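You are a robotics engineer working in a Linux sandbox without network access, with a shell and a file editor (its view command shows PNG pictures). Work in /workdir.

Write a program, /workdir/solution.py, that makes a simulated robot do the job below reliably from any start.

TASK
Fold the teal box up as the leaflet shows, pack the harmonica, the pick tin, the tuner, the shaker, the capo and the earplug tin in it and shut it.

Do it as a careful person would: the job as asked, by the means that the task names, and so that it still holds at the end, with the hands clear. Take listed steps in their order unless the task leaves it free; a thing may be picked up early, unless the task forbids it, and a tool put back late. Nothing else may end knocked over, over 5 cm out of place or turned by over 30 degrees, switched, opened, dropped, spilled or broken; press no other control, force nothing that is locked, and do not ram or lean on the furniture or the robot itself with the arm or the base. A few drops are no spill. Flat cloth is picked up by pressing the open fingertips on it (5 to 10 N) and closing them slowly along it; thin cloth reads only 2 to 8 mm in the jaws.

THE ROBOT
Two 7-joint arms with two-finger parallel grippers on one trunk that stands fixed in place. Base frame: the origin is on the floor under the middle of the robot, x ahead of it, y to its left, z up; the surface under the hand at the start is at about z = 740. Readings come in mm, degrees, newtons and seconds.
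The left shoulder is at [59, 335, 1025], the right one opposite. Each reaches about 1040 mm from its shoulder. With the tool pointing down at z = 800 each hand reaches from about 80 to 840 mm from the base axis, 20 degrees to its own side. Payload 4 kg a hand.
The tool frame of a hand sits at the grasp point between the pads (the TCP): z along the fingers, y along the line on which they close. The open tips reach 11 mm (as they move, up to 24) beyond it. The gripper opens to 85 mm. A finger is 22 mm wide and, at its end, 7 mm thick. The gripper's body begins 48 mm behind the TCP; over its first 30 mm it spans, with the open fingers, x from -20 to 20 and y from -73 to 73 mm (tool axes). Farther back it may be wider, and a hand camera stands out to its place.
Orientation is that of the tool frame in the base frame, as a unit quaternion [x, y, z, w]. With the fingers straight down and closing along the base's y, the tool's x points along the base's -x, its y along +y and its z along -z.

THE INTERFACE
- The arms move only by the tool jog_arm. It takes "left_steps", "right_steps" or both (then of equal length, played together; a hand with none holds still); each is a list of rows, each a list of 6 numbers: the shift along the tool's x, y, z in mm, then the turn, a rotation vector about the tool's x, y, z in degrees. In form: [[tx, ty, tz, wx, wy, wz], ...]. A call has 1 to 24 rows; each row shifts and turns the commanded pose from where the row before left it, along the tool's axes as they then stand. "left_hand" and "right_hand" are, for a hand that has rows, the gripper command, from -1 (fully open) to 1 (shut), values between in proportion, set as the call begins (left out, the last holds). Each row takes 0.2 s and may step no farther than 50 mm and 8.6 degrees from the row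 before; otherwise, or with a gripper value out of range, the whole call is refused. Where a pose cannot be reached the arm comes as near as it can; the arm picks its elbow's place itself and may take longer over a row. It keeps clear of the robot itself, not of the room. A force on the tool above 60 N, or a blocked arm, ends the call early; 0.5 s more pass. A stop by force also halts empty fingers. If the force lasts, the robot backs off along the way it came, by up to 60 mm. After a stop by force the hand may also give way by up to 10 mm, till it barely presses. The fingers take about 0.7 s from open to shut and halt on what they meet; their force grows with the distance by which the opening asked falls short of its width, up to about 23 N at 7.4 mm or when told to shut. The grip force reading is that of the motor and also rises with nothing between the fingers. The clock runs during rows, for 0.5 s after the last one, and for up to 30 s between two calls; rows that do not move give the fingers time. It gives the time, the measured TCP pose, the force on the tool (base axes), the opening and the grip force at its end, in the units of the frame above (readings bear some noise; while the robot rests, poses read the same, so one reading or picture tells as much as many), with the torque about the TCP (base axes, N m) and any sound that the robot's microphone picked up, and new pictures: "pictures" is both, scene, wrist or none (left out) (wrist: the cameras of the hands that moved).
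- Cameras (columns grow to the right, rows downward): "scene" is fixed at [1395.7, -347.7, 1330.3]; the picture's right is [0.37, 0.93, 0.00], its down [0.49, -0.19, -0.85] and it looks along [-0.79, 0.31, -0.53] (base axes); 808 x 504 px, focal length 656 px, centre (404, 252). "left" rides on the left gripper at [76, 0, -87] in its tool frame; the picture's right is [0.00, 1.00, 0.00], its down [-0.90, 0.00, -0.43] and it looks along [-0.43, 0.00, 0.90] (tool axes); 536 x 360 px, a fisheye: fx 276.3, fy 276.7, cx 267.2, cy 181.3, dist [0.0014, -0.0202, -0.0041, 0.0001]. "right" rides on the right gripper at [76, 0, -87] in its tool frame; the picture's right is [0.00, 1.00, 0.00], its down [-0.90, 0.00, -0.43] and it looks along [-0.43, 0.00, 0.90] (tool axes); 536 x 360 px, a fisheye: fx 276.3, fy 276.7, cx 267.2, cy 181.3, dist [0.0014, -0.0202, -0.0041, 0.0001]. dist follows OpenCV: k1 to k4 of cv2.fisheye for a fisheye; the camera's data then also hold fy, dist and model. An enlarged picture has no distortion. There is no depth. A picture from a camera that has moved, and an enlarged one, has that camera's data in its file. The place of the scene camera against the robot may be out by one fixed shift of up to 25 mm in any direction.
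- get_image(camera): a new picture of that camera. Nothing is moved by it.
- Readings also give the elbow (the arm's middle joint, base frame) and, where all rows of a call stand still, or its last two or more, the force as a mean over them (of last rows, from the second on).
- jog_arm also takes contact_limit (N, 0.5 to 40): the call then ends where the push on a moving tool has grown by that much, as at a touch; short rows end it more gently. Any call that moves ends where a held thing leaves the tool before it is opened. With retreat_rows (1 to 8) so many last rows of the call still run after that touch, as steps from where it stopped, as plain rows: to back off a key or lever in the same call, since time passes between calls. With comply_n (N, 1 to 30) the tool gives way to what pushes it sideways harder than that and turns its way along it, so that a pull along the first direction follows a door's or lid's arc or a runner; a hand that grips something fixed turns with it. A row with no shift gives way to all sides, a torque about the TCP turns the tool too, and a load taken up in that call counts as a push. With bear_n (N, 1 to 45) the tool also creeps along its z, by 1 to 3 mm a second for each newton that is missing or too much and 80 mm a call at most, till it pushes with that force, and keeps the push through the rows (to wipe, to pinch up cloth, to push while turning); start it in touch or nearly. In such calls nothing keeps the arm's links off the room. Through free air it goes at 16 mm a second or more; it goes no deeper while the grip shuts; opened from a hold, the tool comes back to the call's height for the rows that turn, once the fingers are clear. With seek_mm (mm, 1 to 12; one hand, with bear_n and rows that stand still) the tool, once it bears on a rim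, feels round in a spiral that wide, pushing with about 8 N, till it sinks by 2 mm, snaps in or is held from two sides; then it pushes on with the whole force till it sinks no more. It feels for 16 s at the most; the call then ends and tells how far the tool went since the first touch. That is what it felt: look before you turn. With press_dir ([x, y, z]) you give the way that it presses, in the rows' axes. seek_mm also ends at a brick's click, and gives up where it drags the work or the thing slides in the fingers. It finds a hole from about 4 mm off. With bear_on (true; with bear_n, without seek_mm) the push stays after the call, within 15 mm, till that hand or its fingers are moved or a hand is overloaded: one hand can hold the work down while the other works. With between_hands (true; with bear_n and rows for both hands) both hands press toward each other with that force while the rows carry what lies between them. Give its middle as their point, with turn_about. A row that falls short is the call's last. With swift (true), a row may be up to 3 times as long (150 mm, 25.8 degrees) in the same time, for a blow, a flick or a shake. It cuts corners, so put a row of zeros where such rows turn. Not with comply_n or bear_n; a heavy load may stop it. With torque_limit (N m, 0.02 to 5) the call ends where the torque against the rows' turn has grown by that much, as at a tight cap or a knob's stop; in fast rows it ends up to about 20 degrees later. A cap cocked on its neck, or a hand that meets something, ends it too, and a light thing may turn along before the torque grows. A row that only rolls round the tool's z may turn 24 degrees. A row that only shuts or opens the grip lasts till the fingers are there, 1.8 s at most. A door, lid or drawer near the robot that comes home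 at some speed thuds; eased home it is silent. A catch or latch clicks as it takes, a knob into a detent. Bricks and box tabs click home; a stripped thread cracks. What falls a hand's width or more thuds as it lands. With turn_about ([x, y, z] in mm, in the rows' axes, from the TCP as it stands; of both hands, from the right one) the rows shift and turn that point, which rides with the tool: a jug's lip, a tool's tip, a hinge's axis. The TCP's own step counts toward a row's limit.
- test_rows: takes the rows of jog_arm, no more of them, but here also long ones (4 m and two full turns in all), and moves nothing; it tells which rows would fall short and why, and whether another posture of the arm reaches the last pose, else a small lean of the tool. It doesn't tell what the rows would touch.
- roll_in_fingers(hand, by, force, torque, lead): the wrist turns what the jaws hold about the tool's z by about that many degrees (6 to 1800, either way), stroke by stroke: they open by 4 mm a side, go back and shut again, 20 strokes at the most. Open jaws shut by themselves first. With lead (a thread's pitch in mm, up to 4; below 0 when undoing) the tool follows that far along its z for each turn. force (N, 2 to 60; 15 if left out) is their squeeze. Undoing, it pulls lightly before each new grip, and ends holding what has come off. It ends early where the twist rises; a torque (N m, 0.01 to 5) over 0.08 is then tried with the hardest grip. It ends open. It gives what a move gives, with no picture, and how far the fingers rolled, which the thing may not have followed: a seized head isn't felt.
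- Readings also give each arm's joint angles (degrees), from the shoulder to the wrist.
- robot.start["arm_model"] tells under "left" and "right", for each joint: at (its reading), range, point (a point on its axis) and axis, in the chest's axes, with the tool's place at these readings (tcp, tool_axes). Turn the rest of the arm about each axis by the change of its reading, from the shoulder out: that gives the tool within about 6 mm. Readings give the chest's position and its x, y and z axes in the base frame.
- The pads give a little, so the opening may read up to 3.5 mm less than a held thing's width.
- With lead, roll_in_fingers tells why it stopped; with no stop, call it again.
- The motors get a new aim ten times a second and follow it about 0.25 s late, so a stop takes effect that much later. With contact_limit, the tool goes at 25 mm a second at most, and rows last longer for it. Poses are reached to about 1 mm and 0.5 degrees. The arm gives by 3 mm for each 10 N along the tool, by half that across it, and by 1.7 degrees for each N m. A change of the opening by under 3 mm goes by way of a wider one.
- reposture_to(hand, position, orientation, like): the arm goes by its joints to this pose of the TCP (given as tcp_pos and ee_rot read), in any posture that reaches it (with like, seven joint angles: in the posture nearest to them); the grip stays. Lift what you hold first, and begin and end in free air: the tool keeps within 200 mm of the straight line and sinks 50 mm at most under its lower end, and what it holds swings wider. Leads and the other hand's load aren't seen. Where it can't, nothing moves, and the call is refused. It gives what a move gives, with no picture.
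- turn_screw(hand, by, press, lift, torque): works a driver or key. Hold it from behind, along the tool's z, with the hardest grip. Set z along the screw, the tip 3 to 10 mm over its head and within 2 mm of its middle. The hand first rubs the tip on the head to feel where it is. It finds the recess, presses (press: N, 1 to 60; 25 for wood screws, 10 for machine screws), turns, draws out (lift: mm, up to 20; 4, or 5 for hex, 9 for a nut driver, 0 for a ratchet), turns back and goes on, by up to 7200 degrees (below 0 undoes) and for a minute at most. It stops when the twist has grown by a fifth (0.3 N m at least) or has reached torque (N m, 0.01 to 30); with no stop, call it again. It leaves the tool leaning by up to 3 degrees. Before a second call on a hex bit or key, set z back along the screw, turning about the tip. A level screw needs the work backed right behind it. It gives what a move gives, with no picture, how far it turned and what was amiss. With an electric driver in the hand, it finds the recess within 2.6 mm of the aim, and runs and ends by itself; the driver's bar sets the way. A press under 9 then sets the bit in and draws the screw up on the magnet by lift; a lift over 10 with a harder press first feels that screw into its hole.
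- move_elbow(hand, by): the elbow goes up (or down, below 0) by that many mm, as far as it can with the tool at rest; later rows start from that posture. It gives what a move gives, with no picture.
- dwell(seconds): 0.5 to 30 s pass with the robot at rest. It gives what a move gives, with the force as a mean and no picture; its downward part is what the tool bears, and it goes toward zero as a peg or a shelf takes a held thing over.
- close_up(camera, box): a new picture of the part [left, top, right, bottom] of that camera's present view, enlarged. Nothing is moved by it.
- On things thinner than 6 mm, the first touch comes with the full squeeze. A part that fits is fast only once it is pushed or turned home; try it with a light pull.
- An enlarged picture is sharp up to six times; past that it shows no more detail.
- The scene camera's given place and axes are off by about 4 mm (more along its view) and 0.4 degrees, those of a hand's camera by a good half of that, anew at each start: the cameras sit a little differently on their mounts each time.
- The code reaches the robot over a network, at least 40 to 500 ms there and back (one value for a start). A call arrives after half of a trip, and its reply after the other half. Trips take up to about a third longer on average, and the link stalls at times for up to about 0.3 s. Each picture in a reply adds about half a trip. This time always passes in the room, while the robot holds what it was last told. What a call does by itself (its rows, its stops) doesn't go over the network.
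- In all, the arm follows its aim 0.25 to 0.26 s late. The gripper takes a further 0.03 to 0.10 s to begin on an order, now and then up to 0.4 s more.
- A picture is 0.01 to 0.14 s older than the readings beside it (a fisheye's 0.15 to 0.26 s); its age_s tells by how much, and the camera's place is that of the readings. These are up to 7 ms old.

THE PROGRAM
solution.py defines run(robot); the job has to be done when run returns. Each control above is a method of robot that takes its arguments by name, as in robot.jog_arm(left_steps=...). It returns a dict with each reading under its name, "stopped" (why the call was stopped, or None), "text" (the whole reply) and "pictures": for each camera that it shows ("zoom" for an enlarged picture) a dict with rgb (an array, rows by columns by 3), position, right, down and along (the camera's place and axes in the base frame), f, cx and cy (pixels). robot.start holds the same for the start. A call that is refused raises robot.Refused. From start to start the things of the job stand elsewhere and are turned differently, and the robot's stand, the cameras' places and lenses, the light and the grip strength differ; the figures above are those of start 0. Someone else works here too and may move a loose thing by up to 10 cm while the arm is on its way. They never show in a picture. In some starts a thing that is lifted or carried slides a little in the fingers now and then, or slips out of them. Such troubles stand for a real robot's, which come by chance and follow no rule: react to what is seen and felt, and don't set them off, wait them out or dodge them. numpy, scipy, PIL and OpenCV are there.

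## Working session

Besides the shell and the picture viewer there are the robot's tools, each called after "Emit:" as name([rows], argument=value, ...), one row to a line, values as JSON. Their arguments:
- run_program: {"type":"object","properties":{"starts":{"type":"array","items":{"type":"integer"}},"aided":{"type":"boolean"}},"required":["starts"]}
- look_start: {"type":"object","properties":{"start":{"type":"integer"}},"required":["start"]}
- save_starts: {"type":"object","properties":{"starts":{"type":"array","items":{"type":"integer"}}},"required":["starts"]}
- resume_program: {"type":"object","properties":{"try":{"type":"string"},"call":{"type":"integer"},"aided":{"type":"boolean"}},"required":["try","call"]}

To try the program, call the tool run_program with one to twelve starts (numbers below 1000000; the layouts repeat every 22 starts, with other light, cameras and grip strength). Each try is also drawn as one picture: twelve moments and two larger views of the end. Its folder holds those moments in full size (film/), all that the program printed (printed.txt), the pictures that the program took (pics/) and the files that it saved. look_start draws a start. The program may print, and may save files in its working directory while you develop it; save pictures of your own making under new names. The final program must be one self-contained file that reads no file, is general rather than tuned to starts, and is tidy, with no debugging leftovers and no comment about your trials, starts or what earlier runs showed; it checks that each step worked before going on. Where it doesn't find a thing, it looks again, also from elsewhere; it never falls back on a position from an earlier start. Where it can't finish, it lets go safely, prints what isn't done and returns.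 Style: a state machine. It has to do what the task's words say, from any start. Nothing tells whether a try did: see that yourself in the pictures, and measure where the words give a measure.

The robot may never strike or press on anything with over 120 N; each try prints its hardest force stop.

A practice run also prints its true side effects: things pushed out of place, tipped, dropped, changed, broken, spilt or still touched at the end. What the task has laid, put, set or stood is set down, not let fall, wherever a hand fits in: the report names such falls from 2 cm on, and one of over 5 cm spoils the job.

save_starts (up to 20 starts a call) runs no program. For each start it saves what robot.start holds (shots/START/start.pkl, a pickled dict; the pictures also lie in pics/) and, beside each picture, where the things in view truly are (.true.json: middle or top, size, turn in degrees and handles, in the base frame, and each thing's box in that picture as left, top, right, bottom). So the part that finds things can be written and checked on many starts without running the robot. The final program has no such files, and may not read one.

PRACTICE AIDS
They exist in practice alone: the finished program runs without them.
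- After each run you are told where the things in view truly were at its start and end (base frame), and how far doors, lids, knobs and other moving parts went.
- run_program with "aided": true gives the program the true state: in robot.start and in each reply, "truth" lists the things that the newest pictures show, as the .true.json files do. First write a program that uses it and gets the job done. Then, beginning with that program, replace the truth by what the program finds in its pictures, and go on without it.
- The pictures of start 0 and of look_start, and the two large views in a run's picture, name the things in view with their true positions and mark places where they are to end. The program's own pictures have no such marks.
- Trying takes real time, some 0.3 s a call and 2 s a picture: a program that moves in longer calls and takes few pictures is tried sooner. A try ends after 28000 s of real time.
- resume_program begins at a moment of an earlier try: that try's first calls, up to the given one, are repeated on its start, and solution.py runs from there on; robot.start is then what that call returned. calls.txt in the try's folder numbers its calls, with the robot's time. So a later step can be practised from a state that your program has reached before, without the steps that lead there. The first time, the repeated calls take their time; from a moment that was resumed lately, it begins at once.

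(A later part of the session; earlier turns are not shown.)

```bash
cd /workdir; cat src/a_base.py src/b_view.py src/c_box.py
```

```text
"""Folds the teal box, packs six small things in it and shuts it.

Lengths are in mm, angles in degrees, forces in N. The box frame has its origin on the table under
the middle of the box's floor: u runs across the box, v toward the lid and w up.
"""
import itertools
import re
from collections import Counter, namedtuple

import cv2
import numpy as np
from scipy import ndimage
from scipy.spatial.transform import Rotation

TABLE = 740.0
X, Y, Z = np.eye(3)


class Failed(Exception):
    """A step did not have the effect that it should have had."""


# ---------------------------------------------------------------- geometry

def vec(*parts):
    return np.array(parts, float)


def norm(v):
    return float(np.linalg.norm(v))


def unit(v):
    return np.asarray(v, float) / norm(v)


def cos_sin(angle):
    return np.cos(np.radians(angle)), np.sin(np.radians(angle))


def wrap(angle, period=360.0):
    return (angle + period / 2) % period - period / 2


def bearing(v):
    return float(np.degrees(np.arctan2(v[1], v[0])))


def turned(rotvec):
    return Rotation.from_rotvec(rotvec, degrees=True).as_matrix()


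def rotvec_of(matrix):
    return Rotation.from_matrix(matrix).as_rotvec(degrees=True)


def pointing(heading, lean=0.0, toward=0.0):
    """Tool axes: fingers down, camera on the side `heading`, body leant over to the side `toward`."""
    return turned(turned(toward * Z) @ Y * lean) @ turned(heading * Z) @ np.diag([1.0, -1.0, -1.0])


def tip_length(opening):
    """How far the fingertips reach beyond the TCP."""
    return float(np.interp(opening, [0, 20, 43, 65, 85], [24, 23.6, 21.5, 17.3, 11]))


TIP = (0, 0, tip_length(0))
Pose = namedtuple("Pose", "place axes")


def pose_at(point, axes, part=TIP):
    """The pose of the TCP that brings `part`, a point in tool axes, to `point`."""
    return Pose(np.asarray(point, float) - axes @ vec(*part), axes)


def shifted(pose, shift):
    return Pose(pose.place + shift, pose.axes)


def rectangle(length, width):
    return np.array([(1, 1), (-1, 1), (-1, -1), (1, -1)]) * vec(length, width) / 2


def circle(diameter):
    return np.c_[cos_sin(np.arange(0, 360, 15))] * diameter / 2


def mirrored(half):
    """An outline that is symmetric in u, from its half."""
    return np.array(half + [(-u, v) for u, v in half[::-1]], float)


def laid(outline, x, y, yaw):
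    """A flat outline, turned by yaw and moved to (x, y)."""
    c, s = cos_sin(yaw)
    return np.asarray(outline, float) @ np.array([[c, s], [-s, c]]) + (x, y)


def gap_between(a, b, shifts=(0, 0)):
    """The gap between two convex outlines, below 0 if they overlap, for each shift of the first."""
    edges = np.vstack([a - np.roll(a, 1, 0), b - np.roll(b, 1, 0)])
    normals = edges[:, ::-1] * (1, -1) / np.linalg.norm(edges, axis=1, keepdims=True)
    pa, pb, moved = a @ normals.T, b @ normals.T, np.asarray(shifts) @ normals.T
    return np.maximum(pa.min(0) - pb.max(0) + moved, pb.min(0) - pa.max(0) - moved).max(-1)
# ---------------------------------------------------------------- pictures

def corners_of(*ranges):
    return np.array(list(itertools.product(*ranges)), float)


def hand_blocks(opening):
    """Blocks, in tool axes, that enclose a hand: the fingers, their links, the body and the camera."""
    half, tip = opening / 2, tip_length(opening)
    blocks = []
    for s in (1, -1):
        blocks.append(corners_of((-13, 13), (s * (half - 2), s * (half + 12)), (tip + 2, tip - 45)))
        blocks.append(np.vstack([corners_of((-20, 20), (s * (half - 2), s * (half + 30)), [tip - 38]),
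                                 corners_of((-20, 20), (0, s * 76), [-62])]))
    return blocks + [corners_of((-55, 48), (-48, 48), (-80, -330)), corners_of((0, 100), (-50, 50), (-82, -172))]


class View:
    """A picture with its camera. `mount` is the camera's offset (shift, turn) from its given place."""

    def __init__(self, picture, mount, blocks):
        self.picture, self.mount = picture, mount
        self.position = vec(*picture["position"])
        self.axes = np.array([picture[key] for key in ("right", "down", "along")], float)
        rgb = picture["rgb"].astype(np.float32)
        grey = rgb[(np.ptp(rgb, axis=2) < 0.25 * rgb.max(2)) & (rgb.max(2) > 50)]
        if len(grey) > 2000:
            rgb /= np.median(grey / grey.mean(1, keepdims=True), 0)
        self.rgb = rgb
        self.teal = (rgb[..., 1:].min(2) - rgb[..., 0]) / (rgb.max(2) + rgb[..., 0] + 12)
        self.clear = self.unhidden(blocks)
        self.cache = {}

    def unhidden(self, blocks):
        """1 where the picture shows the room, 0 where it shows the robot or lies outside the lens."""
        hidden = cv2.erode((self.picture["rgb"].max(2) < 3).astype(np.uint8), np.ones((5, 5)))
        hidden = cv2.dilate(hidden, np.ones((13, 13)))
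        for block in blocks:
            points = np.vstack([k * block[:, None] + (1 - k) * block for k in (0.25, 0.5)]).reshape(-1, 3)
            points = points[(points - self.position) @ self.axes[2] > 10]
            if len(points) > 2:
                cv2.fillConvexPoly(hidden, cv2.convexHull(self.project(points).clip(-9e3, 9e3).astype(np.int32)), 1)
        hidden[:2] = hidden[-2:] = hidden[:, :2] = hidden[:, -2:] = 1
        return 1 - hidden.astype(np.float32)

    def project(self, points):
        p = self.picture
        local = ((points - self.position) @ self.axes.T - self.mount[:3]) @ turned(self.mount[3:])
        if p.get("model") == "fisheye":
            radius = np.hypot(local[..., 0], local[..., 1]) + 1e-9
            angle = np.arctan2(radius, local[..., 2])
            scale = angle * np.polyval([*p["dist"][::-1], 1], angle ** 2) / radius
        else:
            scale = 1 / np.maximum(local[..., 2], 1)
        return local[..., :2] * scale[..., None] * (p["f"], p.get("fy", p["f"])) + (p["cx"] - 0.5, p["cy"] - 0.5)

    def scale_at(self, points):
        """Pixels per mm."""
        return self.picture["f"] / np.linalg.norm(points - self.position, axis=-1)

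    @staticmethod
    def sample(image, pixels):
        rows = pixels.reshape(-1, pixels.shape[-2], 2).astype(np.float32)
        return cv2.remap(image, rows, None, cv2.INTER_LINEAR).reshape(pixels.shape[:-1] + image.shape[2:])

    def contrast(self, blur=0.0):
        """Brightness and two colour differences, on a scale that does not depend on the light."""
        if blur not in self.cache:
            mix = np.array([[1 / 3, 1 / 3, 1 / 3], [1, -1, 0], [0.5, 0.5, -1]], np.float32)
            image = np.log(self.rgb + 12) @ mix.T
            self.cache[blur] = cv2.GaussianBlur(image, (0, 0), blur) if blur else image
        return self.cache[blur]

    def coloured(self, paint):
        """1 where the picture has the hue and the saturation of `paint`."""
        if paint not in self.cache:
            hue, saturation, value = cv2.split(cv2.cvtColor(cv2.GaussianBlur(self.rgb, (0, 0), 0.6), cv2.COLOR_RGB2HSV))
            fits = (abs(wrap(hue - paint.hue)) < paint.spread) & (value > 18)
            self.cache[paint] = (fits & (saturation > paint.palest) & (saturation <= paint.deepest)).astype(np.float32)
        return self.cache[paint]


CELL = 2.5
MAP = np.stack([*np.meshgrid(np.arange(120, 1150, CELL), np.arange(-750, 700, CELL), indexing="ij")], -1)


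def map_points(height):
    return np.dstack([MAP, np.full(MAP.shape[:2], TABLE + height)])


def on_map(chart, points):
    return ndimage.map_coordinates(chart, ((points - MAP[0, 0]) / CELL).T, order=0)


def from_above(views, feature, height):
    """The mean of a feature over the views, on the map of a level plane; also, where any view sees it."""
    total = seen = 0
    for view in views:
        pixels = view.project(map_points(height))
        clear = view.sample(view.clear, pixels)
        total, seen = total + clear * view.sample(feature(view), pixels), seen + clear
    return total / np.maximum(seen, 1), seen > 0.5
# ---------------------------------------------------------------- the box

CARD = 3.0
Panel = namedtuple("Panel", "parent hinge outward outline cut")


def cut_out_panels():
    """The flat blank. `cut` lists the outline's edges that are cut, the others being creases."""
    def across(parent, half, cut):
        cut = sorted({*cut, *(2 * len(half) - 2 - i for i in cut)})
        return Panel(parent, vec(0, half[0][1], 0), np.sign(half[0][1]) * Y, mirrored(half), cut)

    panels = {
        "floor": across(None, [(96.5, -71.5), (96.5, 71.5)], []),
        "front wall": across("floor", [(96.8, -71.5), (96.8, -118.7)], [0]),
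        "wall top": across("front wall", [(93.5, -118.7), (93.5, -125.2)], []),
        "inner wall": across("wall top", [(93, -125.2), (91, -170), (70, -170), (69, -173), (37, -173), (36, -170)],
                             [0, 1, 3, 5]),
        "back wall": across("floor", [(96.4, 71.5), (96.4, 118.6)], [0]),
        "lid": across("back wall", [(91.9, 118.6), (91.9, 251.6)], []),
        "flap": across("lid", [(86.8, 251.6), (75.2, 290.3)], [0, 1]),
    }
    for s, name in SIDES.items():
        for part, parent, hinge, outward, outline, cut in (
            ("side", "floor", (96.5, 0), s * X, [(96.5, -68.2), (143.4, -68.2), (143.4, 68.2), (96.5, 68.2)], [1]),
            ("front ear", name + " side", (0, -68.2), -Y,
             [(141.4, -68.2), (141.4, -109), (131.5, -127.7), (100.5, -127.7), (100.5, -68.2)], [0, 1, 2, 3]),
            ("back ear", name + " side", (0, 68.2), Y,
             [(141.4, 68.2), (141.4, 104), (131.5, 122.5), (100, 122.5), (100, 68.2)], [0, 1, 2, 3]),
            ("wing", "lid", (91.9, 0), s * X,
             [(91.9, 124.5), (103, 129), (120, 147), (130.7, 167.5), (130.7, 229.5), (91.9, 245.5)], [0, 1, 2, 3, 4]),
        ):
            panels[f"{name} {part}"] = Panel(parent, vec(s * hinge[0], hinge[1], 0), outward,
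                                             np.array(outline) * (s, 1), cut)
    return panels


def edge_samples(panel):
    """Points along a panel's cut edges, each with the direction of the edge and the way out of the panel."""
    outline = np.c_[panel.outline, np.full(len(panel.outline), CARD / 2)]
    sense = np.sign(cv2.contourArea(panel.outline.astype(np.float32), oriented=True))
    samples = []
    for i in panel.cut:
        start, run = outline[i], outline[i + 1] - outline[i]
        count = max(2, int(norm(run) / 5))
        samples += [(start + (k + 0.5) / count * run, unit(run), sense * np.cross(unit(run), Z)) for k in range(count)]
    return np.array(samples).reshape(-1, 3, 3)


def face_points(panel):
    """A panel's outline in steps that are short enough for a fisheye picture."""
    outline = np.c_[panel.outline, np.full(len(panel.outline), CARD / 2)]
    return np.linspace(outline, np.roll(outline, -1, 0), 6, endpoint=False, axis=1).reshape(-1, 3)


def beyond(name):
    """A panel and all that hang on it."""
    return [name] + [part for child, panel in PANELS.items() if panel.parent == name for part in beyond(child)]


SIDES = {-1: "near", 1: "far"}
PANELS = cut_out_panels()
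TRAY = beyond("front wall") + [f"{name} {part}" for name in SIDES.values() for part in ("side", "front ear")]
FACES = {name: face_points(panel) for name, panel in PANELS.items()}
EDGES = {name: edge_samples(panel) for name, panel in PANELS.items()}
EDGE_OWNER = np.concatenate([[name] * len(samples) for name, samples in EDGES.items()])
FLAT_OUTLINE = cv2.convexHull(np.vstack([p.outline for p in PANELS.values()]).astype(np.float32))[:, 0].astype(float)
TEAL = 0.11


class Box:
    """Where the box lies (x, y, yaw) and how far each panel is folded."""

    def __init__(self, x, y, yaw):
        self.state = dict(dict.fromkeys(PANELS, 0.0), x=x, y=y, yaw=yaw)
        self.locked = False     # whether the front wall's tabs are home

    def __getitem__(self, key):
        return self.state[key]

    @property
    def place(self):
        return self["x"], self["y"], self["yaw"]

    @property
    def axes(self):
        return turned(self["yaw"] * Z)

    @property
    def loose(self):
        """The folds that can still move."""
        return [name for name in list(PANELS)[1:] if not (self.locked and name in TRAY)]

    def point(self, local):
        return vec(self["x"], self["y"], TABLE) + np.asarray(local, float) @ self.axes.T

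    def local(self, point):
        return (point - vec(self["x"], self["y"], TABLE)) @ self.axes

    def pose(self, local, axes, part=TIP):
        """The pose that brings a part of the tool to a point; the point and the axes are in the box frame."""
        return pose_at(self.point(local), self.axes @ axes, part)

    def frames(self):
        """For each panel, the turn and shift that take it from the flat blank to where it is."""
        frames = {"floor": (self.axes, self.point((0, 0, 0)))}
        for name, panel in PANELS.items():
            if panel.parent:
                axes, origin = frames[panel.parent]
                fold, hinge = turned(np.cross(panel.outward, Z) * self[name]), panel.hinge + CARD / 2 * Z
                frames[name] = (axes @ fold, origin + axes @ (hinge - fold @ hinge))
        return frames

    def edges(self):
        """Middle, direction, way out and face normal of every edge sample."""
        parts = []
        for name, (axes, origin) in self.frames().items():
            samples = np.concatenate([EDGES[name], np.tile(Z, (len(EDGES[name]), 1, 1))], 1) @ axes.T
            samples[:, 0] += origin
            parts.append(samples)
        return np.concatenate(parts).transpose(1, 0, 2)

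    def hides(self, points, eye):
        """Which of the points lie behind a panel."""
        hidden = np.zeros(len(points), bool)
        for name, (axes, origin) in self.frames().items():
            start, rays = (points - origin) @ axes - CARD / 2 * Z, (eye - points) @ axes
            rays /= np.linalg.norm(rays, axis=1, keepdims=True)
            distance = -start[:, 2] / (rays[:, 2] + 1e-9)
            hit, outline = (start + distance[:, None] * rays)[:, :2], PANELS[name].outline
            hidden |= (distance > 3) & (hit > outline.min(0) - 1).all(1) & (hit < outline.max(0) + 1).all(1)
        return hidden

    def rims(self, view, edges):
        """Where the teal faces end in a view: points, their pixels and the outward normals there."""
        middle, along, outward, normal = edges
        face = normal * np.sign(((view.position - middle) * normal).sum(1, keepdims=True))
        points = middle + CARD / 2 * face
        pixels = view.project(points)
        across = (view.project(points + along) - pixels)[:, ::-1] * (1, -1)
        across *= np.sign((across * (view.project(points + outward - 0.2 * face) - pixels)).sum(1, keepdims=True))
        return points, pixels, across / (np.linalg.norm(across, axis=1, keepdims=True) + 1e-9)

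    def find_rims(self, view, edges, span):
        """Looks for the end of the teal within `span` mm of each edge sample."""
        points, pixels, across = self.rims(view, edges)
        limit = span * view.scale_at(points) + 1
        steps = np.arange(-np.ceil(limit.max()) - 2, np.ceil(limit.max()) + 2.1, 0.5)
        line = pixels[:, None] + steps[:, None] * across[:, None]
        profile, clear = view.sample(view.teal, line), view.sample(view.clear, line)
        inside, outside, steps = profile[:, :-6], profile[:, 6:], steps[3:-3]
        drop = profile[:, 2:-4] - profile[:, 4:-2]
        fits = (inside > TEAL) & (outside < 0.6 * inside) & (abs(steps) < limit[:, None]) & (clear[:, 6:] > 0.99)
        best = np.argmax(drop * fits / (1 + (steps / limit[:, None]) ** 2), 1).clip(2, len(steps) - 3)
        rows, near = np.arange(len(points)), best[:, None] + np.arange(-2, 3)
        weight = drop[rows[:, None], near].clip(1e-6) ** 2
        offset = (weight * steps[near]).sum(1) / weight.sum(1)
        visible = ~self.hides(points, view.position) & (view.sample(view.clear, pixels) > 0.99)
        return fits[rows, best] & visible, visible, pixels + offset[:, None] * across, across

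    def fit(self, views, folds=(), spans=(8, 4, 2), calibrate=False, chosen=slice(None)):
        """Fits the place, the given folds and, if asked, the cameras' mounts to the chosen edges in the views.

        Gives the share of the visible edges that were found.
        """
        unknowns = [(self.state, key, spread) for key, spread in (("x", 5), ("y", 5), ("yaw", 3))]
        unknowns += [(self.state, name, 6) for name in folds]
        if calibrate:
            for mount in {id(view.mount): view.mount for view in views}.values():
                unknowns += [(mount, i, 4 if i < 3 else 0.4) for i in range(6)]
        spreads = vec(*(spread for _, _, spread in unknowns))
        change = np.zeros(len(unknowns))
        for span in spans:
            edges = self.edges()[:, chosen]
            found = [self.find_rims(view, edges, span) for view in views]
            lifts = [self.rims(view, edges)[0] - edges[0] for view in views]

            def misses():
                middle = self.edges()[0, chosen]
                return np.concatenate([((target - view.project(middle + lift)) * across).sum(1)[good]
                                       for view, lift, (good, _, target, across) in zip(views, lifts, found)])

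            miss, slopes = misses(), []
            for store, key, _ in unknowns:
                store[key] += 0.05
                slopes.append((miss - misses()) / 0.05)
                store[key] -= 0.05
            slopes, step = np.array(slopes), np.zeros(len(unknowns))
            for tolerance in (span, span / 2, span / 4, 0.5, 0.5):
                weighted = slopes * 0.5 / (1 + ((miss - step @ slopes) / tolerance) ** 2)
                step = np.linalg.solve(weighted @ slopes.T + np.diag(spreads ** -2.0),
                                       weighted @ miss - change / spreads ** 2)
            change += step
            for (store, key, _), amount in zip(unknowns, step):
                store[key] += amount
        return sum(good.sum() for good, *_ in found) / (sum(visible.sum() for _, visible, *_ in found) + 10)

    def evidence(self, views, chosen, shifts=np.zeros((1, 3)), slack=0.8):
        """For each shift of the box, how strongly the views speak for the chosen edges; below 0, against."""
        edges, total = self.edges()[:, chosen], 0.0
        for view in views:
            points, _, across = self.rims(view, edges)
            pixels = view.project(points + shifts[:, None])
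            across = across * np.maximum(1.3, slack * view.scale_at(points))[:, None]
            inside, outside = view.sample(view.teal, pixels - across), view.sample(view.teal, pixels + across)
            plain = (inside > TEAL) * ((inside - outside) / (0.6 * inside.clip(TEAL))).clip(0, 1)
            total = total + ((plain - 0.25) * view.sample(view.clear, pixels)) @ ~self.hides(points, view.position)
        return total

    def cover(self, view):
        """The teal area that the box's silhouette covers in a view, less the other area, in square mm."""
        silhouette = np.zeros(view.clear.shape, np.uint8)
        for name, (axes, origin) in self.frames().items():
            cv2.fillPoly(silhouette, [np.rint(view.project(origin + FACES[name] @ axes.T)).astype(np.int32)], 1)
        inside = silhouette > 0
        return view.clear[inside] @ np.sign(view.teal[inside] - TEAL) / view.scale_at(self.point((0, 0, 0))) ** 2

    def search(self, views, chosen, reach, swing):
        """Moves the box, by `reach` and `swing` at most, to about where the chosen edges show."""
        steps = np.arange(-reach, reach + 1, 6)
        shifts, yaws, scores = corners_of(steps, steps, [0]), self["yaw"] + np.arange(-swing, swing + 1, 2.5), []
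        for yaw in yaws:
            self.state["yaw"] = yaw
            scores.append(self.evidence(views, chosen, shifts, 6) - 0.05 * np.linalg.norm(shifts, axis=1))
        i, j = np.unravel_index(np.argmax(scores), np.shape(scores))
        self.state.update(x=self["x"] + shifts[j, 0], y=self["y"] + shifts[j, 1], yaw=yaws[i])

    def measure(self, views, name):
        """Sets a fold to the angle that the views speak for most."""
        chosen, expected = np.isin(EDGE_OWNER, [name] if PANELS[name].cut else beyond(name)), self[name]

        def score(angle):
            self.state[name] = angle
            if name == "wall top":
                self.state["inner wall"] = np.interp(angle, (0, 60, 90), (0, 43, 90))
            area = 0 if PANELS[name].cut else sum(map(self.cover, views))
            return self.evidence(views, chosen)[0] + area / 100 - 0.01 * abs(angle - expected)

        score(max(np.arange(-30 * name.endswith("ear"), 106, 1.0 if name == "lid" else 1.5), key=score))

    def track(self, views, changed, reach=24):
        """Follows the box in new views; the folds `changed` may have moved far. Tells whether it was found."""
        known = dict(self.state)
        steady = ~np.isin(EDGE_OWNER, [part for name in changed for part in beyond(name)])
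        steady |= steady.sum() < 40
        for far in (reach, 120):
            self.search(views, steady, far, 2.5 * (far // 6))
            self.fit(views, chosen=steady)
            for name in changed:
                self.measure(views, name)
            self.share = self.fit(views, [name for name in self.loose if abs(self[name]) > 3], (6, 3, 2))
            if self.share > 0.45:
                return True
            self.state = dict(known)
        return False


def find_blank(views):
    """Matches the flat blank's shape to the teal on the table. Gives the box, or None."""
    teal, seen = from_above(views, lambda view: (view.teal > TEAL).astype(np.float32), CARD)
    evidence = np.pad(((2 * teal - 1) * seen)[::2, ::2].astype(np.float32), 66)
    best = (0.0, None)
    for yaw in range(-180, 180, 3):
        shape = np.zeros((133, 133), np.float32)
        for panel in PANELS.values():
            cv2.fillPoly(shape, [np.rint(laid(panel.outline, 0, 0, yaw)[:, ::-1] / (2 * CELL) + 66).astype(np.int32)], 1)
        pattern = 2 * shape - cv2.dilate(shape, np.ones((7, 7)))
        match = cv2.matchTemplate(evidence, pattern, cv2.TM_CCORR) / abs(pattern).sum()
        i, j = np.unravel_index(match.argmax(), match.shape)
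        if match[i, j] > best[0]:
            best = (match[i, j], Box(*MAP[2 * i, 2 * j], float(yaw)))
    return best[1] if best[0] > 0.5 else None
```

```bash
cd /workdir; cat src/d_things.py src/e_arm.py src/f_plan.py
```

```text
# ---------------------------------------------------------------- the things and the table

Paint = namedtuple("Paint", "hue spread palest deepest")
Kind = namedtuple("Kind", "size corner paint")
KINDS = {
    "harmonica": Kind((100, 27, 20), 4, Paint(18, 20, 0.2, 0.7)),
    "pick tin": Kind((56, 34, 17), 4, Paint(2, 12, 0.5, 1)),
    "tuner": Kind((48, 38, 22), 1, Paint(49, 9, 0.6, 1)),
    "shaker": Kind((60, 32, 21), 7, Paint(30, 10, 0.3, 0.78)),
    "capo": Kind((74, 30, 19), 1, Paint(122, 28, 0.22, 1)),
    "earplug tin": Kind((39, 39, 19), 1, Paint(222, 16, 0.22, 1)),
}


class Thing:
    """A thing to pack. `size` is its length, width and height as it lies, `foot` its height over the table."""

    def __init__(self, name, place, size=None, foot=0.0):
        self.name, self.kind, self.foot = name, KINDS[name], foot
        self.place, self.size = vec(*place), size or self.kind.size
        self.score = 0.0

    @property
    def round(self):
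        return self.size[0] == self.size[1]

    @property
    def seen(self):
        return self.score > 0.43

    @property
    def middle(self):
        return vec(*self.place[:2], TABLE + self.foot + self.size[2] / 2)

    def outline(self, place=None):
        shape = circle(self.size[0]) if self.round else rectangle(*self.size[:2])
        return laid(shape, *(self.place if place is None else place))

    def hull(self, yaw):
        """Points that span the thing's body, from its middle."""
        size, corner = vec(*self.size), self.kind.corner
        if self.kind.size[0] == self.kind.size[1]:
            ring = circle(size[0])
            points = np.vstack([np.insert(ring, size.argmin(), end * size.min() / 2, axis=1) for end in (-1, 1)])
        else:
            cuts = [(0, 0, 5), (5, 1, 0)] if self.name == "harmonica" else 0.6 * corner * (1 - np.eye(3))
            points = np.vstack([corners_of(*[(-1, 1)] * 3) * (size / 2 - cut) for cut in cuts])
        return points @ turned(yaw * Z).T

    def rim(self, view, yaw, count=48):
        """Points around the thing's silhouette in a view, from its middle, and the outward normals there."""
        hull = self.hull(yaw)
        pixels = view.project(self.middle + hull)
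        order = cv2.convexHull(pixels.astype(np.float32), returnPoints=False)[:, 0]
        following = np.roll(order, -1)
        runs = pixels[following] - pixels[order]
        lengths = np.linalg.norm(runs, axis=1) + 1e-9
        along = (np.arange(count) + 0.5) / count * lengths.sum()
        edge = np.searchsorted(lengths.cumsum(), along)
        left = ((lengths.cumsum()[edge] - along) / lengths[edge])[:, None]
        normals = (runs[:, ::-1] * (1, -1) / lengths[:, None])[edge]
        return left * hull[order[edge]] + (1 - left) * hull[following[edge]], normals

    def comb_shows(self, view, shifts, yaw):
        """How plainly an end of the harmonica's brown comb shows between its metal cover and the ground."""
        probes = np.array([corners_of([end * 38, end * 48, end * 58], (-9, -3, 3, 9), [5]) for end in (-1, 1)])
        pixels = view.project(self.middle + shifts[:, None, None] + probes @ turned(yaw * Z).T)
        cover, comb, ground = np.split(view.sample(view.contrast(0.6), pixels)[..., 1], 3, axis=-1)
        return ((comb - np.maximum(cover, ground).clip(0)) / 0.12).clip(0, 1).mean(-1).max(-1, keepdims=True)

    def match(self, views, shifts, yaw, slack):
        """How well edges and colour fit the silhouette, within `slack` mm, for each shift of the thing."""
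        total, count = 0.0, 6.0
        for view in views:
            points, normals = self.rim(view, yaw)
            pixels = view.project(self.middle + shifts[:, None] + points)
            scale = view.scale_at(self.middle)
            narrow, wide = normals * max(0.8, slack * scale), normals * max(1.3, (slack + 1) * scale)
            step = np.linalg.norm(view.sample(view.contrast(0.6), pixels + narrow)
                                  - view.sample(view.contrast(0.6), pixels - narrow), axis=-1)
            painted = view.coloured(self.kind.paint)
            colour = view.sample(painted, pixels - wide) - view.sample(painted, pixels + wide)
            if self.name == "harmonica":
                colour = self.comb_shows(view, shifts, yaw)
            card = view.sample(view.teal, pixels - 2 * wide) > TEAL
            card = card * (1 - view.sample(painted, pixels - 2 * wide))
            clear = view.sample(view.clear, pixels)
            total = total + (clear * (0.65 * step ** 2 / (step ** 2 + 0.02) + 0.35 * colour - 0.6 * card)).sum(1)
            count = count + (0.9 * clear + 0.1 * (clear.max() > 0)).sum(1)
        return total / count

    def fit(self, views, reach, swing=90.0):
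        """Moves the thing, by `reach` and `swing` at most, to where the views show it."""
        pitch, turn = min(4.0, reach / 2), min(9.0, swing / 2)
        while pitch > 0.3:
            steps = np.arange(-reach, reach + 0.01, pitch)
            shifts = corners_of(steps, steps, [0])
            yaws = self.place[2] + (vec(0) if self.round else np.arange(-swing, swing + 0.01, turn))
            scores = np.array([self.match(views, shifts, yaw, 0.7 * pitch) for yaw in yaws])
            i, j = np.unravel_index(scores.argmax(), scores.shape)
            self.place, self.score = vec(*(self.place[:2] + shifts[j, :2]), wrap(yaws[i], 180)), float(scores[i, j])
            reach, swing, pitch, turn = 1.5 * pitch, 1.5 * turn, pitch / 2, turn / 2
        return self


def edginess(view):
    """1 at sharp edges away from the card and from anything brightly painted."""
    step = np.linalg.norm(cv2.morphologyEx(view.contrast(0.6), cv2.MORPH_GRADIENT, np.ones((3, 3))), axis=2)
    painted = (view.teal > TEAL) + sum(view.coloured(KINDS[name].paint) for name in ("pick tin", "tuner", "capo"))
    return (step > 0.25) * (cv2.blur(painted, (7, 7)) < 0.06).astype(np.float32)


def find_thing(name, views, allowed, last=None):
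    """Looks for a thing where it was last and wherever the map `allowed` is set. Gives it, or None."""
    kind = KINDS[name]
    colour, _ = from_above(views, lambda view: view.coloured(kind.paint), kind.size[2] / 2)
    if name == "harmonica":
        edges, _ = from_above(views, edginess, kind.size[2] / 2)
        heat = ndimage.gaussian_filter(edges * (0.3 + colour) * allowed, 24 / CELL)
    else:
        heat = ndimage.gaussian_filter(colour * allowed, 12 / CELL)
    peaks = np.argwhere((heat == ndimage.maximum_filter(heat, 11)) & (heat > max(0.01, 0.4 * heat.max())))
    peaks = sorted(map(tuple, peaks), key=lambda peak: -heat[peak])[:3]
    spots = [MAP[peak] for peak in peaks] + ([last.place[:2]] if last else [])
    fits = [Thing(name, (*spot, 0)).fit(views, 4 * (kind.size[0] // 12)) for spot in spots]
    fits = [thing for thing in fits if thing.seen and on_map(allowed, 0.7 * thing.outline() + 0.3 * thing.place[:2]).all()]
    return max(fits, key=lambda thing: thing.score, default=None)


class Table:
    """The free part of the table around the blank, bounded by the table's edges and the leaflet's foot."""

    def __init__(self, views, box):
        self.origin = vec(box["x"], box["y"])
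        self.borders = []
        votes = [self.edge_votes(view) for view in views]
        found, seen = (sum(vote[i] for vote in votes) for i in (0, 1))
        strength = found / (seen + 150)
        strength = np.where(np.sum([vote[0] > 15 for vote in votes], 0) > 1, strength, 0)
        peaks = np.argwhere((strength > 0.13) & (strength == ndimage.maximum_filter(strength, 9, mode="wrap")))
        for angle, ring in sorted(peaks.tolist(), key=lambda peak: peak[1]):
            normal, rival = vec(*cos_sin(angle)), strength[abs(wrap(np.arange(360) - angle)) < 45].max()
            if (ring * CELL > 70 and strength[angle, ring] > 0.65 * rival
                    and all(normal @ other < 0.7 for other, _ in self.borders)):
                self.borders.append((normal, ring * CELL))

    def edge_votes(self, view):
        """For each line (direction, distance from the blank): how much of it is an edge, and how much is seen."""
        points = map_points(0)
        pixels = view.project(points)
        card = cv2.dilate((view.teal > TEAL).astype(np.float32), np.ones((7, 7)))
        usable = (view.sample(view.clear * (1 - card), pixels) > 0.99) & (view.scale_at(points) > 0.3)
        usable = ndimage.binary_erosion(usable, iterations=3) & (np.linalg.norm(MAP - self.origin, axis=2) < 560)
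        image = view.sample(view.contrast(), pixels)
        dx, dy = (ndimage.gaussian_filter(image, (1.3, 1.3, 0), order)[usable] for order in ((1, 0, 0), (0, 1, 0)))
        xx, yy, xy = (dx * dx).sum(1), (dy * dy).sum(1), (dx * dy).sum(1)
        facing = np.degrees(np.arctan2(2 * xy, xx - yy)) / 2
        power = np.hypot(xx - yy, 2 * xy)
        weight = power / (power + 0.025 ** 2)
        spots = MAP[usable] - self.origin
        found, seen = np.zeros((2, 360, 226))
        for angle in range(360):
            along = abs(wrap(facing - angle, 180)) < 10
            for tally, chosen, weights in ((found, spots[along], weight[along]), (seen, spots[::13], None)):
                rings = np.rint(chosen @ cos_sin(angle) / CELL).clip(0).astype(int)
                tally[angle] = np.bincount(rings, weights, 226)
        return ndimage.uniform_filter1d(found, 3), 13 * ndimage.uniform_filter1d(seen, 9)

    def margin(self, points):
        """How far inside the borders the points (x, y) lie."""
        return np.min([distance - (points - self.origin) @ normal for normal, distance in self.borders], 0)
# ---------------------------------------------------------------- arms

MAX_ROWS = 24
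WRIST = 310.0                   # from the wrist's centre to the TCP
REACH = (290.0, 712.0)          # workable distances from the shoulder to the wrist's centre


class Arm:
    """One arm. `aim` is the pose that it was last told to take."""

    def __init__(self, robot, readings, name):
        self.robot, self.readings, self.name = robot, readings, name
        self.side = 1 if name == "left" else -1
        self.shoulder = vec(59, 335 * self.side, 1025)
        self.aim = self.pose
        self.taken_at = None    # the pose in which it took the thing that it holds

    @property
    def pose(self):
        axes = Rotation.from_quat(self.readings[self.name + "_ee_rot"]).as_matrix()
        return Pose(vec(*self.readings[self.name + "_tcp_pos"]), axes)

    @property
    def force(self):
        return vec(*self.readings[self.name + "_contact_force"])

    @property
    def opening(self):
        return self.readings[self.name + "_gripper_width"]

    def call(self, control, **arguments):
        reply = getattr(self.robot, control)(**arguments)
        self.readings.update(reply)
        return reply

    def sync(self):
        self.aim = self.pose

    def stretch(self, pose):
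        return norm(pose.place - WRIST * pose.axes[:, 2] - self.shoulder)

    def split(self, pose):
        """A pose's lean (a rotation vector) and heading, the latter within the last joint's range."""
        across = np.cross(-Z, pose.axes[:, 2])
        lean = across / max(norm(across), 1e-9) * np.degrees(np.arctan2(norm(across), -pose.axes[2, 2]))
        outward = bearing(pose.place - self.shoulder)
        return lean, outward + wrap(bearing(turned(-lean) @ pose.axes[:, 0]) - outward)

    def twist(self, pose):
        return abs(self.split(pose)[1] - bearing(pose.place - self.shoulder))

    def reaches(self, pose):
        return REACH[0] < self.stretch(pose) < REACH[1] and self.twist(pose) < 135

    def divide(self, poses, step, turn):
        """The way through the poses, in steps of one row each."""
        way = []
        for start, end in zip([self.aim, *poses], poses):
            shift, spin = end.place - start.place, rotvec_of(start.axes.T @ end.axes)
            count = max(1, int(np.ceil(max(norm(shift) / step, norm(spin) / turn))))
            way += [Pose(start.place + k * shift, start.axes @ turned(k * spin)) for k in np.arange(1, count + 1) / count]
        return way

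    def rows_for(self, way):
        rows = [np.r_[(end.place - start.place) @ start.axes, rotvec_of(start.axes.T @ end.axes)].tolist()
                for start, end in zip([self.aim, *way], way)]
        self.aim = way[-1]
        return {self.name + "_steps": rows}

    def follow(self, poses, step=45, turn=8, opening=None, wait=0.0, **options):
        """Goes through the poses and waits there. Tells whether a contact limit ended the move.

        Card that slides between the fingers is reported as a lost load; that does not end the move.
        """
        way = self.divide(poses, step, turn) + [[self.aim, *poses][-1]] * round(wait / 0.2)
        if opening is not None:
            options[self.name + "_hand"] = float(np.clip(1 - opening / 42.5, -1, 1))
        slips = 0
        while way and slips < 12:
            stopped = self.call("jog_arm", **self.rows_for(way[:MAX_ROWS]), **options)["stopped"]
            if not stopped:
                way = way[MAX_ROWS:]
                continue
            self.sync()
            row = re.search(r"row (\d+).*held thing", stopped)
            if row and not self.taken_at:
                way, slips = way[min(int(row[1]), len(way)) - 1:], slips + 1
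            elif "contact_limit" in options and not row:
                return True
            else:
                raise Failed(f"the {self.name} hand {stopped}")
        return False

    def shift(self, by, **options):
        return self.follow([shifted(self.aim, by)], **options)

    def grip(self, opening):
        self.follow([], opening=opening, wait=0.2)

    def settle(self, pose, within=0.7):
        """Goes to a pose in free air and takes out what the arm falls short by."""
        self.follow([pose], wait=0.2)
        for _ in range(2):
            self.sync()
            if norm(self.aim.place - pose.place) < within:
                break
            self.follow([pose], wait=0.2)
        self.sync()

    def travel(self, pose, height=110, via=(), step=45, **options):
        """Goes up, over the points `via` and down to a pose, with the TCP at least `height` over the table."""
        self.sync()
        stops = np.array([vec(*p[:2], max(p[2], TABLE + height)) for p in (self.aim.place, *via, pose.place)])
        marks = np.r_[0, (np.linalg.norm(np.diff(stops, axis=0), axis=1) + 0.01).cumsum()]
        (lean0, heading0), (lean1, heading1) = self.split(self.aim), self.split(pose)
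        count = int(max(marks[-1] / step, np.hypot(norm(lean1 - lean0), heading1 - heading0) / 7.5)) + 1
        way = [Pose(vec(*(np.interp(k * marks[-1], marks, column) for column in stops.T)),
                    turned(lean0 + k * (lean1 - lean0)) @ pointing(heading0 + k * (heading1 - heading0)))
               for k in np.linspace(0, 1, count + 1)]
        self.follow(way + [pose], step, wait=0.2, **options)
        if norm(self.pose.place - pose.place) > 12:
            raise Failed(f"the {self.name} hand fell short of its aim")

    def reposture(self, pose):
        """Goes to a pose with the elbow up and the last joint near the middle of its range."""
        swing = -self.side * bearing(pose.place - self.shoulder)
        self.call("reposture_to", hand=self.name, position=pose.place.tolist(),
                  orientation=Rotation.from_matrix(pose.axes).as_quat().tolist(), like=[swing, 25, 0, 80, 0, 60, 0])
        self.sync()

    def press(self, force, direction, poses=(), **options):
        """Pushes in a direction (base axes) with a set force, while going through the poses."""
        along = (self.aim.axes.T @ unit(direction)).tolist()
        return self.follow(poses, bear_n=force, press_dir=along, **options)

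    def plumb(self):
        """The way to push for a force straight down: the arm gives more across itself than along."""
        return unit(-Z + 0.33 * unit((self.shoulder - self.aim.place) * (1, 1, 0)))


def move_together(ways, **options):
    """Moves both hands at once. `ways` gives each arm as many poses, a short step apart."""
    one, other = ways
    reply = one.call("jog_arm", **one.rows_for(ways[one]), **other.rows_for(ways[other]), **options)
    for arm in ways:
        arm.sync()
    if reply["stopped"]:
        raise Failed(f"the hands {reply['stopped']}")
# ---------------------------------------------------------------- where things go

WORK_ZONE = mirrored([(40, -215), (160, -135), (185, -20), (178, 215), (95, 300), (20, 330)])
FOOTING = mirrored([(10, -135), (110, -85), (175, 10), (170, 230), (90, 305), (10, 348)])
WRIST_SPOTS = {"left": [(160, 195), (138, 112), (-174, 195)], "right": [(172, 10), (-140, -115)]}
GRID = MAP[::2, ::2]
INSIDE = laid(rectangle(190, 130), 0, 1.5, 0)
Slot = namedtuple("Slot", "u v turn after")
SLOTS = {                       # `after`: the things whose place the fingers could not reach later
    "harmonica": Slot(-65.5, 1.0, 90, set()),
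    "pick tin": Slot(57.4, -22.5, 90, set()),
    "earplug tin": Slot(59.5, 29.6, 90, set()),
    "capo": Slot(-8.0, -32.4, 0, set()),
    "shaker": Slot(-22.8, 17.5, 90, {"harmonica", "capo"}),
    "tuner": Slot(16.8, 20.5, 90, {"shaker", "pick tin", "earplug tin"}),
}


def choose_place(table, things, arms):
    """Where to fold the box: on the free table, within reach of both hands, with few things in the way."""
    options = []
    for yaw in range(-60, 61, 5):
        room = table.margin(GRID[..., None, :] + laid(FOOTING, 0, 0, yaw)).min(-1)
        for arm in arms:
            wrists = GRID[..., None, :] + laid(WRIST_SPOTS[arm.name], 0, 0, yaw)
            stretch = np.linalg.norm(wrists - arm.shoulder[:2], axis=-1)
            room = np.minimum(room, np.minimum(REACH[1] - stretch.max(-1), stretch.min(-1) - REACH[0]))
        crowd = sum(gap_between(laid(WORK_ZONE, 0, 0, yaw), thing.outline(), GRID) < 0 for thing in things)
        cost = 10 * (-room).clip(0) - 0.5 * room.clip(0, 12) + 6 * crowd + abs(yaw) + 0.1 * abs(GRID[..., 0] - 530)
        options.append((cost.min(), (*GRID.reshape(-1, 2)[cost.argmin()], yaw)))
    return vec(*min(options)[1])


def lengthwise(thing):
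    return thing.name == "tuner"


def grip_width(thing):
    return thing.size[0 if lengthwise(thing) else 1]


def grip_turn(thing):
    """The hand's heading, taken from the thing's long axis."""
    return 90 * lengthwise(thing)


def finger_outline(thing, place, play):
    """What the fingers cover when they stand around a thing with that much play."""
    return laid(rectangle(24, grip_width(thing) + play + 12), *place[:2], place[2] + grip_turn(thing))


def grip_pose(arm, thing, place, foot):
    """The hand upright around a thing, with the wrist turned the shorter way."""
    outward = bearing(place[:2] - arm.shoulder[:2])
    heading = outward + wrap(place[2] + grip_turn(thing) - outward, 180)
    return pose_at(vec(*place[:2], TABLE + foot + 7.5), pointing(heading), (0, 0, tip_length(grip_width(thing))))


def clearance(outline, obstacles, shifts=(0, 0)):
    return np.min([gap_between(outline, obstacle, shifts) for obstacle in obstacles], 0)


def within_reach(arm, spots):
    stretch = np.linalg.norm(spots - arm.shoulder[:2], axis=-1)
    return (stretch > REACH[0] + 15) & (stretch < REACH[1] - 20)


def plan_stroke(thing, obstacles, table, arms):
    """The next straight stroke that slides a thing, around the obstacles, to where it can be picked up."""
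    room = np.minimum(clearance(rectangle(1, 1), obstacles, GRID), table.margin(GRID) - 15)
    radius = np.hypot(*thing.size[:2]) / 2
    goal = (room > max(radius, 42) + 8) & np.any([within_reach(arm, GRID) for arm in arms], 0)
    toll = 0.3 * (radius + 6 - room).clip(0)
    to_go = np.where(goal, 0.0, 1e4)
    for _ in range(130):
        nearer = ndimage.grey_erosion(to_go, structure=-np.hypot(*np.mgrid[-1:2, -1:2]))
        to_go = np.minimum(to_go, nearer + toll)
    strokes = np.vstack([laid(circle(2 * length), 0, 0, turn) for length in range(15, 111, 5) for turn in (0, 7.5)])
    cells = (thing.place[:2] + np.linspace(0, 1, 12)[:, None, None] * strokes - GRID[0, 0]) / (2 * CELL)
    tolls, rest = (ndimage.map_coordinates(chart, cells.transpose(2, 0, 1), order=1, mode="nearest")
                   for chart in (toll, to_go))
    return strokes[np.argmin(np.linalg.norm(strokes, axis=1) / (2 * CELL) * (0.8 + tolls.mean(0)) + rest[-1])]
```

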